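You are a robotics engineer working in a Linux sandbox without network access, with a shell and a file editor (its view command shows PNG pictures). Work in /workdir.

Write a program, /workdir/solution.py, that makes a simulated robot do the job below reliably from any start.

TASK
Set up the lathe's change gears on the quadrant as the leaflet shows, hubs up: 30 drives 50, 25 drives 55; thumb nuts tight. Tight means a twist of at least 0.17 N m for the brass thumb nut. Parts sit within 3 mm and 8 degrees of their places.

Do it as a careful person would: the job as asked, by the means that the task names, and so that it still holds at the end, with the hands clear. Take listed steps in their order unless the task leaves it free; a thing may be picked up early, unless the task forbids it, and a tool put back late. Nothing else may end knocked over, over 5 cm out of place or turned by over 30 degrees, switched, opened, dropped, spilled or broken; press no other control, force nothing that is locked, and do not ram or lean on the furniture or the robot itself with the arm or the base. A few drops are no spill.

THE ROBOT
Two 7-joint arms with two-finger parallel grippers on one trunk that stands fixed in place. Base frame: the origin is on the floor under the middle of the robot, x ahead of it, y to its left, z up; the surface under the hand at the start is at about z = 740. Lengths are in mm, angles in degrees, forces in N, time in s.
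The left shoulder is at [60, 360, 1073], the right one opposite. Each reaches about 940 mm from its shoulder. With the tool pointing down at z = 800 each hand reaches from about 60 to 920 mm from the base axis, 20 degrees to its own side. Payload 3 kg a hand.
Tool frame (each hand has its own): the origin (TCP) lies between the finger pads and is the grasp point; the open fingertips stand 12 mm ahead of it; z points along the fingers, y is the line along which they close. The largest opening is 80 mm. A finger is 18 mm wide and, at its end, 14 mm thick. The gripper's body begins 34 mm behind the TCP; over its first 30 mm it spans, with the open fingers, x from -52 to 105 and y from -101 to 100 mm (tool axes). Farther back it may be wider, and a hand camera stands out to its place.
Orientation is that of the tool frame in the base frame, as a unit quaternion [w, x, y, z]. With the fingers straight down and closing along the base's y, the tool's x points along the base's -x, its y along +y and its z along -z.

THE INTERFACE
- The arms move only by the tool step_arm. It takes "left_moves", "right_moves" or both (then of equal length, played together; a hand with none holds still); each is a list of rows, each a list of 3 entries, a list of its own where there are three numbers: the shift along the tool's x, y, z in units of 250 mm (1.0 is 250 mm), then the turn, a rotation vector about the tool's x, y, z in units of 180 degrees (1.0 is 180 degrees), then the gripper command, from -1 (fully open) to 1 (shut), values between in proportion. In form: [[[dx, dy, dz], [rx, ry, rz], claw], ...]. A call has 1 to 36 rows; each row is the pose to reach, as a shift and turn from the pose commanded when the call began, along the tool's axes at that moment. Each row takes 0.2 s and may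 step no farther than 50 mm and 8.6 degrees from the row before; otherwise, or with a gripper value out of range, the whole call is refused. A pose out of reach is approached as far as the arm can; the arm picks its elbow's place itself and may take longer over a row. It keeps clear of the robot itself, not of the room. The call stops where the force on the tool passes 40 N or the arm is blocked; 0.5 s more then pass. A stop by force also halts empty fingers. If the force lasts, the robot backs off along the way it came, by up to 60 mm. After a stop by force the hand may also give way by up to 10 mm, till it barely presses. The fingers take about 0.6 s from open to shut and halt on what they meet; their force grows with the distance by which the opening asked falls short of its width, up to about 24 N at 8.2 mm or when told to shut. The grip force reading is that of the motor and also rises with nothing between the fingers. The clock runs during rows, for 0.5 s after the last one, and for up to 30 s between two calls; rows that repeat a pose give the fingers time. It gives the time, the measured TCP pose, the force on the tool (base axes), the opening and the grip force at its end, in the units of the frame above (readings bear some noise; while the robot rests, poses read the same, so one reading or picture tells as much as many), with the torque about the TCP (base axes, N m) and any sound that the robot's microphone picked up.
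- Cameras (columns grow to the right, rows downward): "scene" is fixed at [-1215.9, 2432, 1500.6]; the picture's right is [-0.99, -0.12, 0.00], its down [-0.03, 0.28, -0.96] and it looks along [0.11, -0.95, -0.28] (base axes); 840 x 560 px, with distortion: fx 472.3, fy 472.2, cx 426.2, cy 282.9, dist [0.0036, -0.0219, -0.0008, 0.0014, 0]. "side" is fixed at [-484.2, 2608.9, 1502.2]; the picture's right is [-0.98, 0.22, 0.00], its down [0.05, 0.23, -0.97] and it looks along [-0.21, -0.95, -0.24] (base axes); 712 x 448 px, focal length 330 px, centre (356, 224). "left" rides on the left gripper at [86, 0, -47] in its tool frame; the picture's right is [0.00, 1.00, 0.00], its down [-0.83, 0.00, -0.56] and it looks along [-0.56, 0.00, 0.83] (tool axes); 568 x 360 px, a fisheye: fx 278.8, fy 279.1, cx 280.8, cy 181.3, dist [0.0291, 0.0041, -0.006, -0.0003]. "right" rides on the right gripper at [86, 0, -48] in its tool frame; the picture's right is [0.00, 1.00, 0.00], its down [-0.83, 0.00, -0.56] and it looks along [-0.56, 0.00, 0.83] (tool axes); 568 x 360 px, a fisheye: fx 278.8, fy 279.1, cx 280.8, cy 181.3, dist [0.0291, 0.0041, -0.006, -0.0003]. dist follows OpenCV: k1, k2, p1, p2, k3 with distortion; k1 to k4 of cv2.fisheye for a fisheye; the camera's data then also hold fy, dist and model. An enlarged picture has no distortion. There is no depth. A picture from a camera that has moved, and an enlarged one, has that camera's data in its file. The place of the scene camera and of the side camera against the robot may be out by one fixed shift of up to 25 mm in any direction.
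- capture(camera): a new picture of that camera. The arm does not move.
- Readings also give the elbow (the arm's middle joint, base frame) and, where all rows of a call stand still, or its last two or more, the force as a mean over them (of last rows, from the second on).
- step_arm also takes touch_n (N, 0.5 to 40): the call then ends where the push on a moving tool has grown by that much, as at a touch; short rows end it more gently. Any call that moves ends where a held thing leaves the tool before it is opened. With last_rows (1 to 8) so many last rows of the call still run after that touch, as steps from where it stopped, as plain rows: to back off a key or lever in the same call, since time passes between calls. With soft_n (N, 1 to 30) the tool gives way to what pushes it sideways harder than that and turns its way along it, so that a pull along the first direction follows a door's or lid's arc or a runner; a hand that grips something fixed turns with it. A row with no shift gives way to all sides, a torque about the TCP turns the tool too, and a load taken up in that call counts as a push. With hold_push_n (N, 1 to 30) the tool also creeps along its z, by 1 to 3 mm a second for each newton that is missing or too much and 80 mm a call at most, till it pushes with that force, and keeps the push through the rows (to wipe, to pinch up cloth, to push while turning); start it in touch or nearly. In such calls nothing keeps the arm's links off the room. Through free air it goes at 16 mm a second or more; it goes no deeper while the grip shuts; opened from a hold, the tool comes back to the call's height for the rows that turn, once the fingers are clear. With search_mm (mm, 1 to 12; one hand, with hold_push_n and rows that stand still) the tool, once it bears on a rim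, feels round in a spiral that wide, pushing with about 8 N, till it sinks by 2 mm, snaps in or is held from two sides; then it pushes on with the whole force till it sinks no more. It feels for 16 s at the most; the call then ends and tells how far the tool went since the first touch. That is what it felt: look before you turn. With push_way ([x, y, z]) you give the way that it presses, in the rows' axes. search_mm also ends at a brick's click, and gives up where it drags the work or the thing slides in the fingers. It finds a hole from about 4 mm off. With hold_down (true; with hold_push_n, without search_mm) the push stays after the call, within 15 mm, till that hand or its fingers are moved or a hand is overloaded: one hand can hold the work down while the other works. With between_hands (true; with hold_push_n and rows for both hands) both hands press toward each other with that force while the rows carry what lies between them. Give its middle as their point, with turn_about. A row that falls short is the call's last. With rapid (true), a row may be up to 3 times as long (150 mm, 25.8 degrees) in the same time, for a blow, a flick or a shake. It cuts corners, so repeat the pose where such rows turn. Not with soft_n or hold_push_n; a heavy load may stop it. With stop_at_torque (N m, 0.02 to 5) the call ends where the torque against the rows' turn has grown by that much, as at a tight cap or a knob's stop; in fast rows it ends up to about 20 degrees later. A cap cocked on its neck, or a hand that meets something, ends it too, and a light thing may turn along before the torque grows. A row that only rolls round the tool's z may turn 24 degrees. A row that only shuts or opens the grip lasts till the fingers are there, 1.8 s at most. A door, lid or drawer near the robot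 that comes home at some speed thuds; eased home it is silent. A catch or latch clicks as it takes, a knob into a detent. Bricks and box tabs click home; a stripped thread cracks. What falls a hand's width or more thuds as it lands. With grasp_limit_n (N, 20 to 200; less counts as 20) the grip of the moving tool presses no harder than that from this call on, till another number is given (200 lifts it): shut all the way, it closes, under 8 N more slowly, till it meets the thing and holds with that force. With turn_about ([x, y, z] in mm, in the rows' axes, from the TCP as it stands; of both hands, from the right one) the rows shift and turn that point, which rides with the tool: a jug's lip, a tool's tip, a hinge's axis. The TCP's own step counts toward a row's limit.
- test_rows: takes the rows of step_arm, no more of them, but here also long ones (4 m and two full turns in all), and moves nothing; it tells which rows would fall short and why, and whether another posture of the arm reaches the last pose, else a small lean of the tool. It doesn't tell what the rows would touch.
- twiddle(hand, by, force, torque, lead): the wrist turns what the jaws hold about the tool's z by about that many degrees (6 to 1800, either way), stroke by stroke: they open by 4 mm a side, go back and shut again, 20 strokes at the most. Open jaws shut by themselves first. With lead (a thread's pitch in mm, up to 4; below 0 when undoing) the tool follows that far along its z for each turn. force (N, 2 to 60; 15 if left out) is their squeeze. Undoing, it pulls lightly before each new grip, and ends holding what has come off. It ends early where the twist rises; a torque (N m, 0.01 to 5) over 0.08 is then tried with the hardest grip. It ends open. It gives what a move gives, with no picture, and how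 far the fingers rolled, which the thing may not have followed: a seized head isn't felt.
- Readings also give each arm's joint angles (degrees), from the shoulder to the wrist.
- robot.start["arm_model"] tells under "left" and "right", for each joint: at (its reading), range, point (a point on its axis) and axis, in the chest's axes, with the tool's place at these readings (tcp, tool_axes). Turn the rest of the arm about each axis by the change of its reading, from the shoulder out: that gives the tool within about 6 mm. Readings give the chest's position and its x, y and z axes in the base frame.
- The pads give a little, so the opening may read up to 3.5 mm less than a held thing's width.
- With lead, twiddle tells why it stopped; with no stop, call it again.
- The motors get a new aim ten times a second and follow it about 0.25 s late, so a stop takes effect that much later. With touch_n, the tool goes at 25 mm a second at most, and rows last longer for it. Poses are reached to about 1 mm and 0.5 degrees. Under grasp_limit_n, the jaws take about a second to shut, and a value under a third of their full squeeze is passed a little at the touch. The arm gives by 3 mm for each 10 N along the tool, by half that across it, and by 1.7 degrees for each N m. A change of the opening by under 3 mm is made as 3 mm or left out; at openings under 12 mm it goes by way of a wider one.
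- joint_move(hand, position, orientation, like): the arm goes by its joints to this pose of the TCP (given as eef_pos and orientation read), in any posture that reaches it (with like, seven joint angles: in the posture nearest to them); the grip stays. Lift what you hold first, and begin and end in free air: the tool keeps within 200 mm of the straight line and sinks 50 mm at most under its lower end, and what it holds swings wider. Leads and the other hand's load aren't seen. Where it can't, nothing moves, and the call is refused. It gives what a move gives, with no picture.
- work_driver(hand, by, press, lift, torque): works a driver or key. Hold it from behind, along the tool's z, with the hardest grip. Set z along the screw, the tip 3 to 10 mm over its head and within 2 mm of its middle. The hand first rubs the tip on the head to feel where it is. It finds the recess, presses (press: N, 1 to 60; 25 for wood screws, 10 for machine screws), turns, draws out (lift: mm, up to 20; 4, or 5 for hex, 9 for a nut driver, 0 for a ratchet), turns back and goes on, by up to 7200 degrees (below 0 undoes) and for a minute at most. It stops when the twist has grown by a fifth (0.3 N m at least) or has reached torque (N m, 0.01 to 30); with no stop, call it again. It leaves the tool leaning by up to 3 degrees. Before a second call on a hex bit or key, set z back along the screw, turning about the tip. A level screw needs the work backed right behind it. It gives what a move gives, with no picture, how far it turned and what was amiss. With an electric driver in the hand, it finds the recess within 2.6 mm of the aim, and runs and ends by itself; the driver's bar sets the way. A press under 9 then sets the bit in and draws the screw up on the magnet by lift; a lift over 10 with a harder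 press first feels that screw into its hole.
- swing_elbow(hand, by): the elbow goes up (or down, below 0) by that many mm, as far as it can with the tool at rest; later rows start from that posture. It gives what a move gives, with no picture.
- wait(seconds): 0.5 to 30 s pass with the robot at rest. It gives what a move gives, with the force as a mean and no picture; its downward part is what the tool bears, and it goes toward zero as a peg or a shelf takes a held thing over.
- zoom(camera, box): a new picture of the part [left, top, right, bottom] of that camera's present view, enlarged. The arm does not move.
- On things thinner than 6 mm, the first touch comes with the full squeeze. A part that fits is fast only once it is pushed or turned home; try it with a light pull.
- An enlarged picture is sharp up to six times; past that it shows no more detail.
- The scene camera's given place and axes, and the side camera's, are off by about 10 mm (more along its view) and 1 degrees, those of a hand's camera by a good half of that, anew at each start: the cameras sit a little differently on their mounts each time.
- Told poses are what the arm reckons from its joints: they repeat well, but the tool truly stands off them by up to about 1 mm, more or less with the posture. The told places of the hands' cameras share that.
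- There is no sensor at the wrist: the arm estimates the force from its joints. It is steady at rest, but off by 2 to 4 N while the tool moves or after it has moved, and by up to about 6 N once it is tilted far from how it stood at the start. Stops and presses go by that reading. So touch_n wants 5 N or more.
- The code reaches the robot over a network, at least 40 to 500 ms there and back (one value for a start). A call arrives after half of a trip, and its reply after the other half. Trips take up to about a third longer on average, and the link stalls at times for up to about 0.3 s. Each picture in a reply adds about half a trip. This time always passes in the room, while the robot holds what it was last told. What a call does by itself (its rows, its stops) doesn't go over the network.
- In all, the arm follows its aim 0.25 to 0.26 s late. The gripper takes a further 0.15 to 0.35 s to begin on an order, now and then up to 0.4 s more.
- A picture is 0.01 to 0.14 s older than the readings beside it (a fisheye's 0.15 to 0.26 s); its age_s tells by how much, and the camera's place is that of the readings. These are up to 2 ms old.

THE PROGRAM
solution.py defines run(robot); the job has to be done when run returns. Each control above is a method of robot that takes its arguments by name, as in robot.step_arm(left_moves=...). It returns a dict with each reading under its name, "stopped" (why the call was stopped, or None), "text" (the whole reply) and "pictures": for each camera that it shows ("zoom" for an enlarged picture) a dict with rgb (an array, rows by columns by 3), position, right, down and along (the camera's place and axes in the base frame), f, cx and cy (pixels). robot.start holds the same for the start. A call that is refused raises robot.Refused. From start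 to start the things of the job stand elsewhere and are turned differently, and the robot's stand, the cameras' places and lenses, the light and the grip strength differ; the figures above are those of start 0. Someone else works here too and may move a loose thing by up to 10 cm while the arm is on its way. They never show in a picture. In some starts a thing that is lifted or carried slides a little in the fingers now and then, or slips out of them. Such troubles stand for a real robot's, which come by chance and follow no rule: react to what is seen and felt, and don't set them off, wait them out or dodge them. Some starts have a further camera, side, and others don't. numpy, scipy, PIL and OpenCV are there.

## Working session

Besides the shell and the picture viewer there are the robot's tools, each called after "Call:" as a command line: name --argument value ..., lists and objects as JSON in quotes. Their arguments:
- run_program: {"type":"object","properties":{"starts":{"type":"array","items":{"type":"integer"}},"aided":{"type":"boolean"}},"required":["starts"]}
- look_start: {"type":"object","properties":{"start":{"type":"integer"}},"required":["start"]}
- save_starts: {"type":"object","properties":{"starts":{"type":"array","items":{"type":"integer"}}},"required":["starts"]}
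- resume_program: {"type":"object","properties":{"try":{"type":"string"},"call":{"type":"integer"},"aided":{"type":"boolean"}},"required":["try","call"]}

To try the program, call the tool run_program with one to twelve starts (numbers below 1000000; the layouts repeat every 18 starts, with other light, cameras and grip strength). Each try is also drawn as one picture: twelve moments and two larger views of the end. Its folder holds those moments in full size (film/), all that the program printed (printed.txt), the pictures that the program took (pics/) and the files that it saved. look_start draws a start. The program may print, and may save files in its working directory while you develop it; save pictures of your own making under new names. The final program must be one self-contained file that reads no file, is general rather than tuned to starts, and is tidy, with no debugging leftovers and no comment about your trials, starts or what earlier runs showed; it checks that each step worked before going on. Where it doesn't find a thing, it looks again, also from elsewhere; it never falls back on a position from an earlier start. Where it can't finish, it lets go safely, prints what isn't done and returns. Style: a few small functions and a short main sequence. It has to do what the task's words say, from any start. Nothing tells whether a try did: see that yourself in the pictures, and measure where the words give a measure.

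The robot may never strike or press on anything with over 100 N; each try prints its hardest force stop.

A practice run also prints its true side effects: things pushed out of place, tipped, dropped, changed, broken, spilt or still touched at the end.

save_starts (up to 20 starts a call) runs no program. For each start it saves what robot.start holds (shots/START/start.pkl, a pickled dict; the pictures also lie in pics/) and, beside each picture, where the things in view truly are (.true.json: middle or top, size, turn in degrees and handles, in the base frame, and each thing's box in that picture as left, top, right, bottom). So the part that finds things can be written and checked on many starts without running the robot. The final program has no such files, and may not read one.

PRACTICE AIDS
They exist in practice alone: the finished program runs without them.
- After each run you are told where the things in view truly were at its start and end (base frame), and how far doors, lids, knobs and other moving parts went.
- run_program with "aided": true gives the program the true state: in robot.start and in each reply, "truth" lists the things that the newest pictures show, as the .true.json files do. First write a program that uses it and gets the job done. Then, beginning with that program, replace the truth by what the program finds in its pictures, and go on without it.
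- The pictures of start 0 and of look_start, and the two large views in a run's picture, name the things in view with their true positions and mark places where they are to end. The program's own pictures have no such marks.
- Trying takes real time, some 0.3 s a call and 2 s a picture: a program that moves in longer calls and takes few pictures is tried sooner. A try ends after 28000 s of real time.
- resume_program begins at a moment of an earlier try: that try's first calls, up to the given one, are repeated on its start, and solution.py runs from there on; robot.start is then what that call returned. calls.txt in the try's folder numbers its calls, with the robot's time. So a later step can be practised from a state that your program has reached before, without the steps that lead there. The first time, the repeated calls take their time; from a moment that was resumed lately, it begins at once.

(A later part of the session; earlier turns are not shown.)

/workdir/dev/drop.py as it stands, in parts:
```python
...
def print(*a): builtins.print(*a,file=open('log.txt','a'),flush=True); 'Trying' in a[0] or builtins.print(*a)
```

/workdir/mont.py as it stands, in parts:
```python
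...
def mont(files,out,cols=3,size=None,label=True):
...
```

View /workdir/runs/052_start55/film.png

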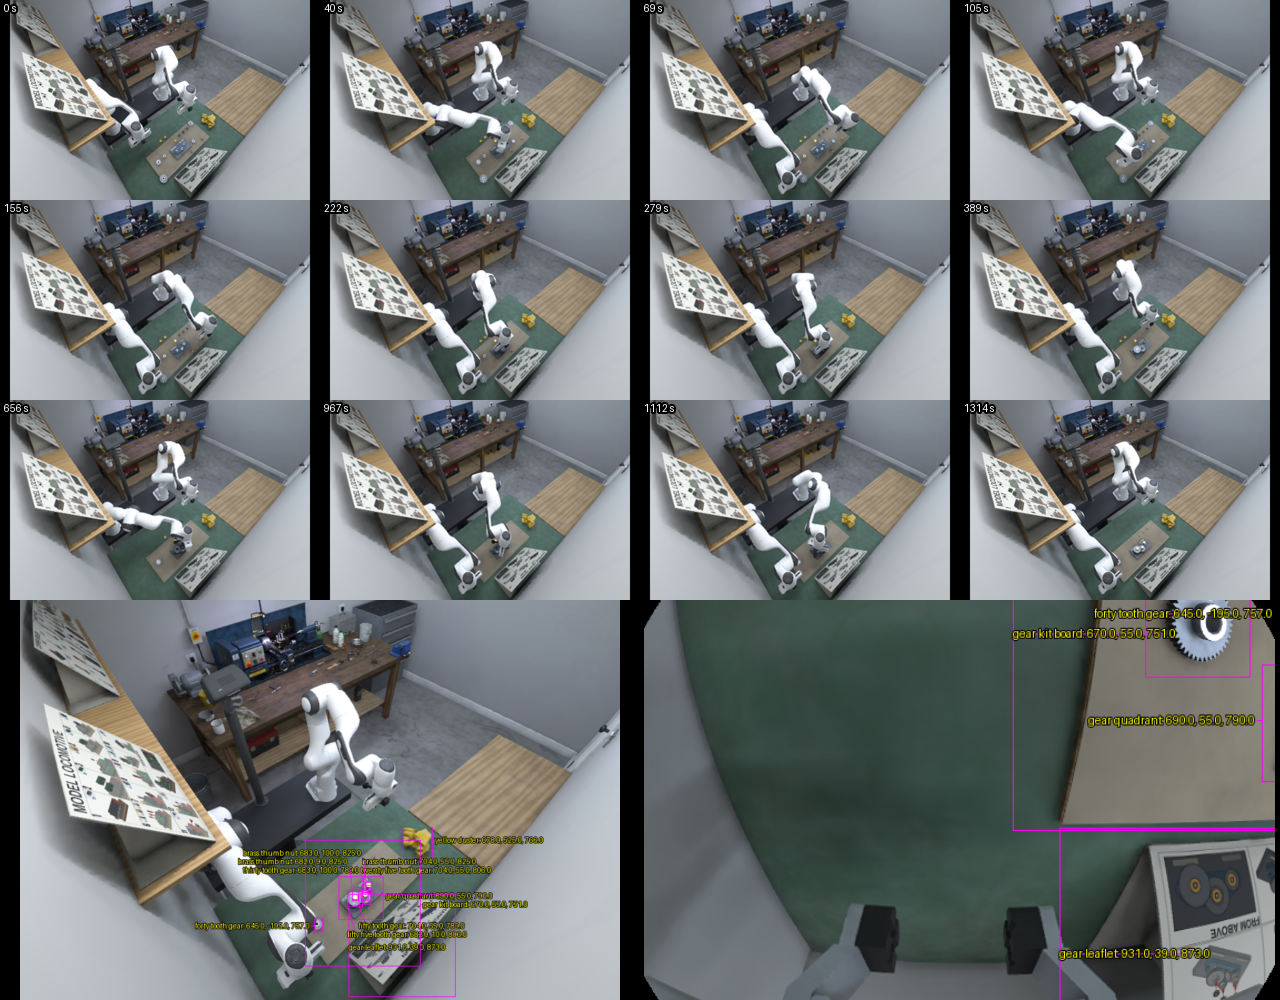

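```bash
cd /workdir && for s in 50 51 55 56 57 59; do echo "== $s"; python3 - <<EOF
L=[l.split() for l in open('runs/052_start$s/calls.txt')]
L=[l for l in L if l and l[0].isdigit()]
caps=[i for i,l in enumerate(L) if l[3]=='capture']
print('captures',[L[i][0] for i in caps])
for i in caps[5:]:
    print(' | '.join(f"{l[0]}:{l[3][:4]}:{float(l[1])-float(p[1]):.1f}" for p,l in zip(L[i-15:i],L[i-14:i+1])))
EOF
done; ls runs/052_start55/pics | head -20; ls runs/052_start55/pics | wc -l
```

```text
== 50
captures ['5', '36', '48', '52', '59', '226']
212:step:2.0 | 213:step:1.8 | 214:step:1.3 | 215:step:1.4 | 216:zoom:0.1 | 217:step:4.6 | 218:step:3.8 | 219:zoom:0.0 | 220:step:1.8 | 221:step:4.8 | 222:step:2.0 | 223:step:1.7 | 224:step:1.8 | 225:step:2.5 | 226:capt:0.1
== 51
captures ['5', '37', '47', '52', '59', '71', '268']
57:zoom:2.7 | 58:step:4.8 | 59:capt:0.2 | 60:zoom:0.7 | 61:zoom:2.7 | 62:step:5.8 | 63:step:2.9 | 64:zoom:0.3 | 65:step:2.0 | 66:step:4.7 | 67:step:2.2 | 68:step:2.2 | 69:step:2.0 | 70:step:2.3 | 71:capt:0.3
254:twid:12.9 | 255:step:1.6 | 256:step:2.8 | 257:zoom:0.2 | 258:step:3.4 | 259:zoom:0.4 | 260:step:2.1 | 261:step:4.9 | 262:step:2.5 | 263:step:2.0 | 264:step:2.6 | 265:zoom:0.3 | 266:step:2.5 | 267:step:2.2 | 268:capt:0.3
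== 55
captures ['4', '37', '47', '51', '56', '206']
192:step:2.2 | 193:step:1.9 | 194:step:1.6 | 195:step:1.5 | 196:zoom:0.3 | 197:step:3.3 | 198:zoom:0.3 | 199:step:2.0 | 200:step:4.7 | 201:step:2.2 | 202:step:1.9 | 203:step:1.7 | 204:step:1.3 | 205:step:2.1 | 206:capt:0.4
== 56
captures ['4', '36', '46', '50', '57', '154']
140:step:2.8 | 141:step:2.2 | 142:step:1.4 | 143:step:1.4 | 144:zoom:0.1 | 145:step:4.6 | 146:step:2.1 | 147:zoom:0.1 | 148:step:1.9 | 149:step:4.4 | 150:step:2.0 | 151:step:1.8 | 152:step:1.8 | 153:step:2.0 | 154:capt:0.1
== 57
captures ['4', '36', '45', '51', '59', '70']
56:zoom:2.8 | 57:zoom:2.7 | 58:step:5.1 | 59:capt:0.3 | 60:step:3.9 | 61:step:2.8 | 62:zoom:0.3 | 63:step:2.1 | 64:step:5.2 | 65:step:2.1 | 66:step:2.0 | 67:step:1.9 | 68:join:1.5 | 69:step:2.8 | 70:capt:0.2
== 59
captures ['5', '37', '47', '52', '58', '140']
126:step:1.4 | 127:step:1.5 | 128:zoom:0.1 | 129:step:4.5 | 130:step:2.8 | 131:zoom:0.1 | 132:step:1.9 | 133:step:4.5 | 134:step:2.1 | 135:step:1.8 | 136:step:2.3 | 137:zoom:0.2 | 138:step:2.3 | 139:step:2.1 | 140:capt:0.1
000_left.json
000_left.png
000_right.json
000_right.png
000_scene.json
000_scene.png
000_side.json
000_side.png
005_left.json
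005_left.png
006_zoom.json
006_zoom.png
009_zoom.json
009_zoom.png
013_zoom.json
013_zoom.png
015_zoom.json
015_zoom.png
019_zoom.json
019_zoom.png
200
```

```bash
cd /workdir && python3 - <<'EOF'
from PIL import Image, ImageDraw
import glob
def pic(s,n):
    f=sorted(glob.glob(f'runs/052_start{s}/pics/{n:03d}_*.png'))
    return Image.open(f[0]).convert('RGB') if f else None
import os
rows=[]
for s,a,b in [(50,219,226),(51,64,71),(56,147,154),(57,62,70)]:
    fs=sorted(glob.glob(f'runs/052_start{s}/pics/*.png'))
    print(s,[os.path.basename(f) for f in fs if a-2<=int(os.path.basename(f)[:3])<=b+8])
fs=sorted(glob.glob('runs/052_start55/pics/*.png'))
print([os.path.basename(f) for f in fs][-8:])
EOF
cat runs/052_start50/pics/006_zoom.json | head -30; cat mont.py
```

```text
50 ['218_zoom.png', '225_zoom.png', '227_zoom.png', '228_zoom.png', '234_zoom.png']
51 ['062_left.png', '063_zoom.png', '064_zoom.png', '068_right.png', '069_zoom.png', '070_zoom.png', '072_zoom.png', '073_zoom.png', '074_zoom.png', '077_right.png', '078_zoom.png', '079_zoom.png']
56 ['146_zoom.png', '148_zoom.png', '149_zoom.png', '156_zoom.png', '158_zoom.png']
57 ['060_zoom.png', '061_zoom.png', '066_right.png', '067_zoom.png', '068_zoom.png', '069_zoom.png', '071_zoom.png', '072_zoom.png', '073_zoom.png', '076_right.png']
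['316_zoom.png', '317_zoom.png', '341_zoom.png', '343_zoom.png', '349_zoom.png', '351_zoom.png', '352_zoom.png', '375_zoom.png']
import sys,cv2,numpy as np,glob
def mont(files,out,cols=3,size=None,label=True):
    ims=[]
    for f in files:
        im=cv2.imread(f) if isinstance(f,str) else f
        if size: im=cv2.resize(im,(size,int(size*im.shape[0]/im.shape[1])),interpolation=cv2.INTER_AREA)
        im=im.copy()
        if label and isinstance(f,str): cv2.putText(im,f.split('/')[-1][:-4],(4,16),0,0.5,(0,255,255),1)
        ims.append(im)
    h=max(i.shape[0] for i in ims); w=max(i.shape[1] for i in ims)
    rows=(len(ims)+cols-1)//cols
    M=np.zeros((rows*h,cols*w,3),np.uint8)
    for k,im in enumerate(ims): M[k//cols*h:k//cols*h+im.shape[0],k%cols*w:k%cols*w+im.shape[1]]=im
    cv2.imwrite(out,M)
if __name__=='__main__':
    mont(sys.argv[4:],sys.argv[1],int(sys.argv[2]),int(sys.argv[3]) or None)cat: runs/052_start50/pics/006_zoom.json: No such file or directory
```

```bash
cd /workdir && python3 - <<'EOF'
import glob,os
from mont import mont
def pics(s):
    L=[l.split() for l in open(f'runs/052_start{s}/calls.txt')]
    L=[int(l[0]) for l in L if l and l[0].isdigit() and l[3] in('zoom','capture')]
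    fs=[f for f in sorted(glob.glob(f'runs/052_start{s}/pics/*.png')) if not os.path.basename(f).startswith('000')]
    print(s,len(L),len(fs))
    return dict(zip(L,fs))
out=[]
for s,a,b in [(50,219,226),(51,64,71),(56,147,154),(57,62,70)]:
    m=pics(s); ks=sorted(m)
    out+=[m[a],m[b],m[ks[ks.index(b)+1]]]
m=pics(55); ks=sorted(m)
out+=[m[k] for k in ks if 75<k<100][-2:]+[m[ks[-1]]]
mont(out,'my/final_check.png',3,400)
EOF
```

```text
50 107 107
51 116 116
56 100 100
57 102 102
55 96 96
```

View /workdir/my/final_check.png

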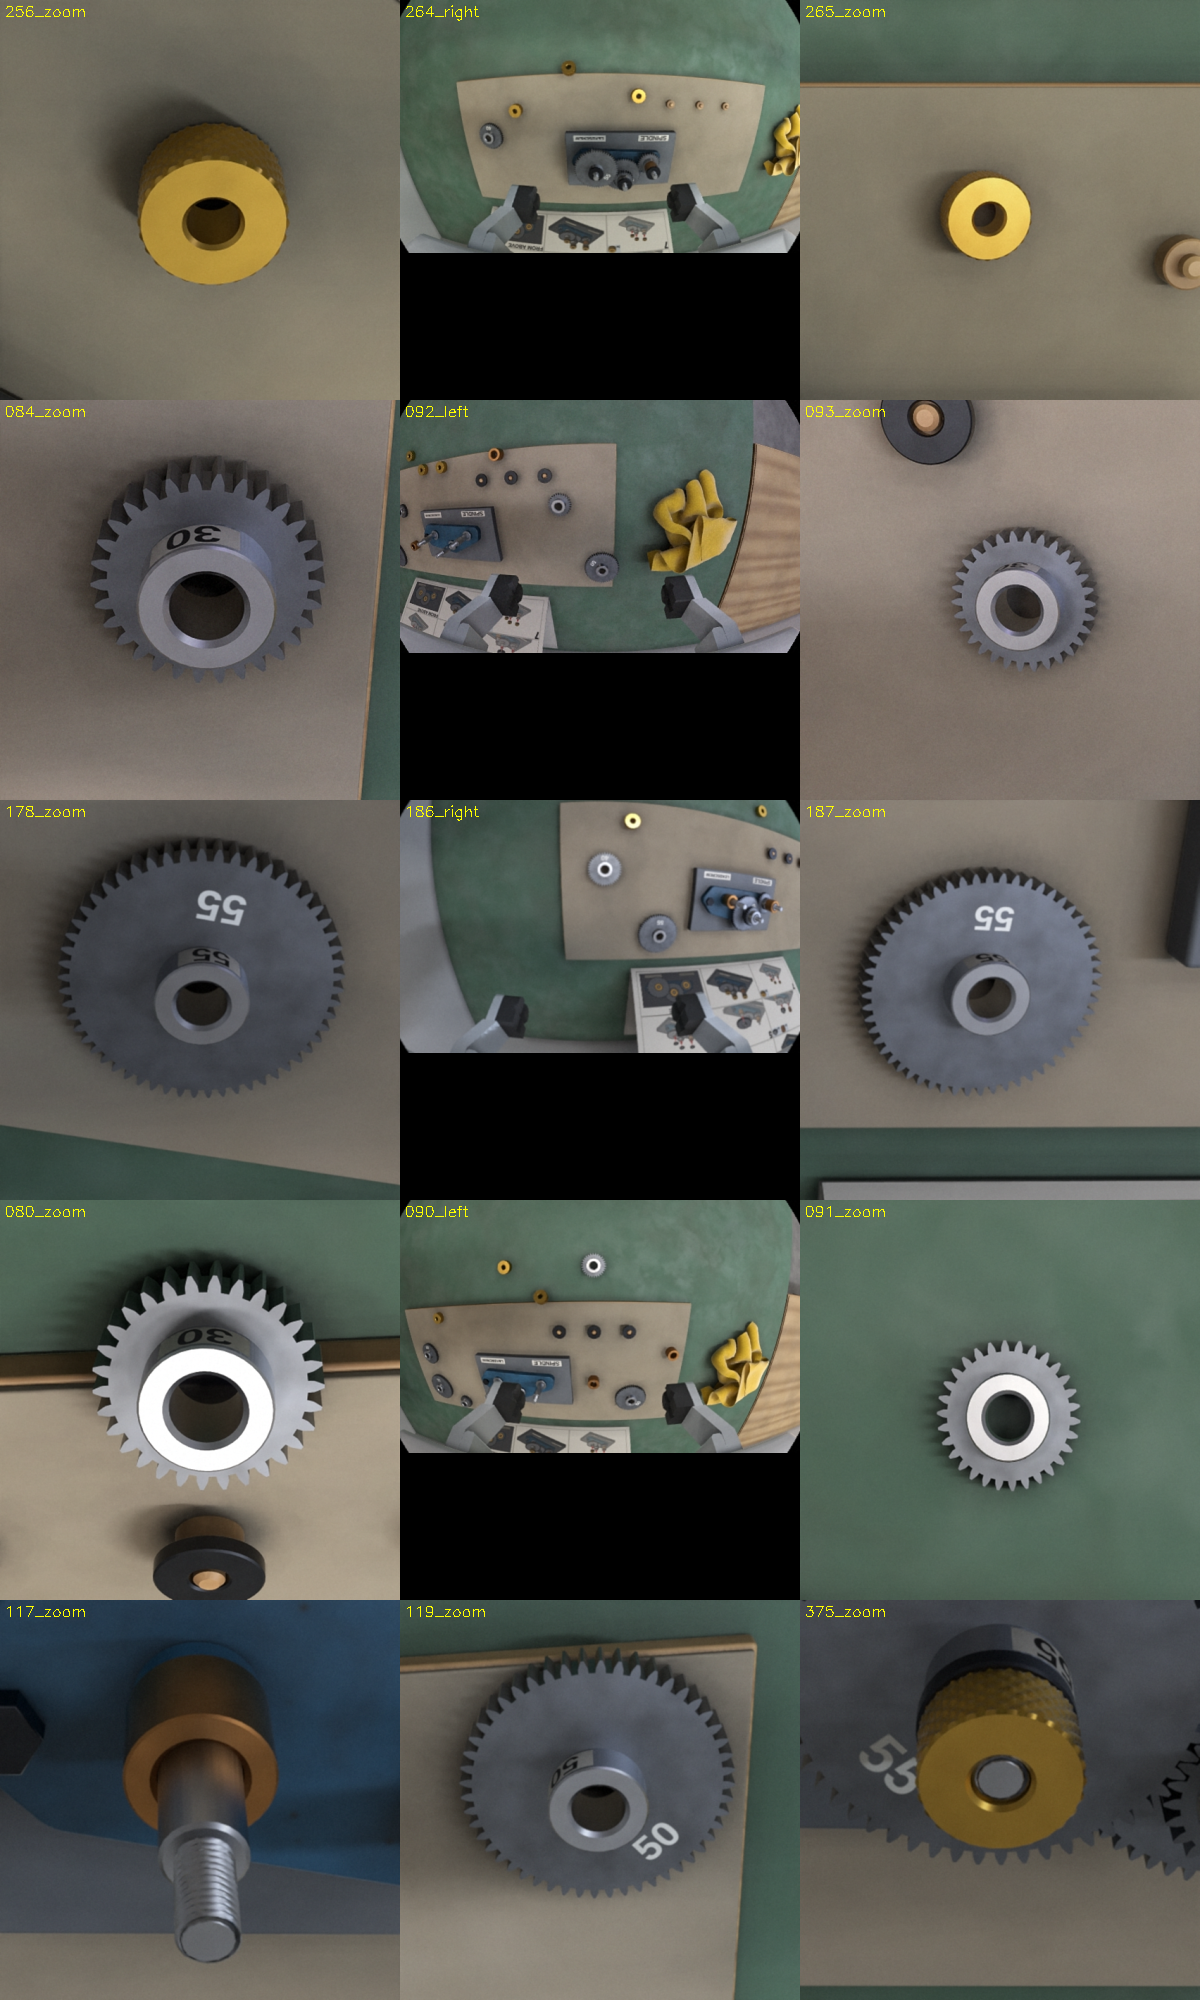

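```bash
cd /workdir && md5sum solution.py
```

```text
bb71b06f62cf6f7857ce3638adc563c6  solution.py
```

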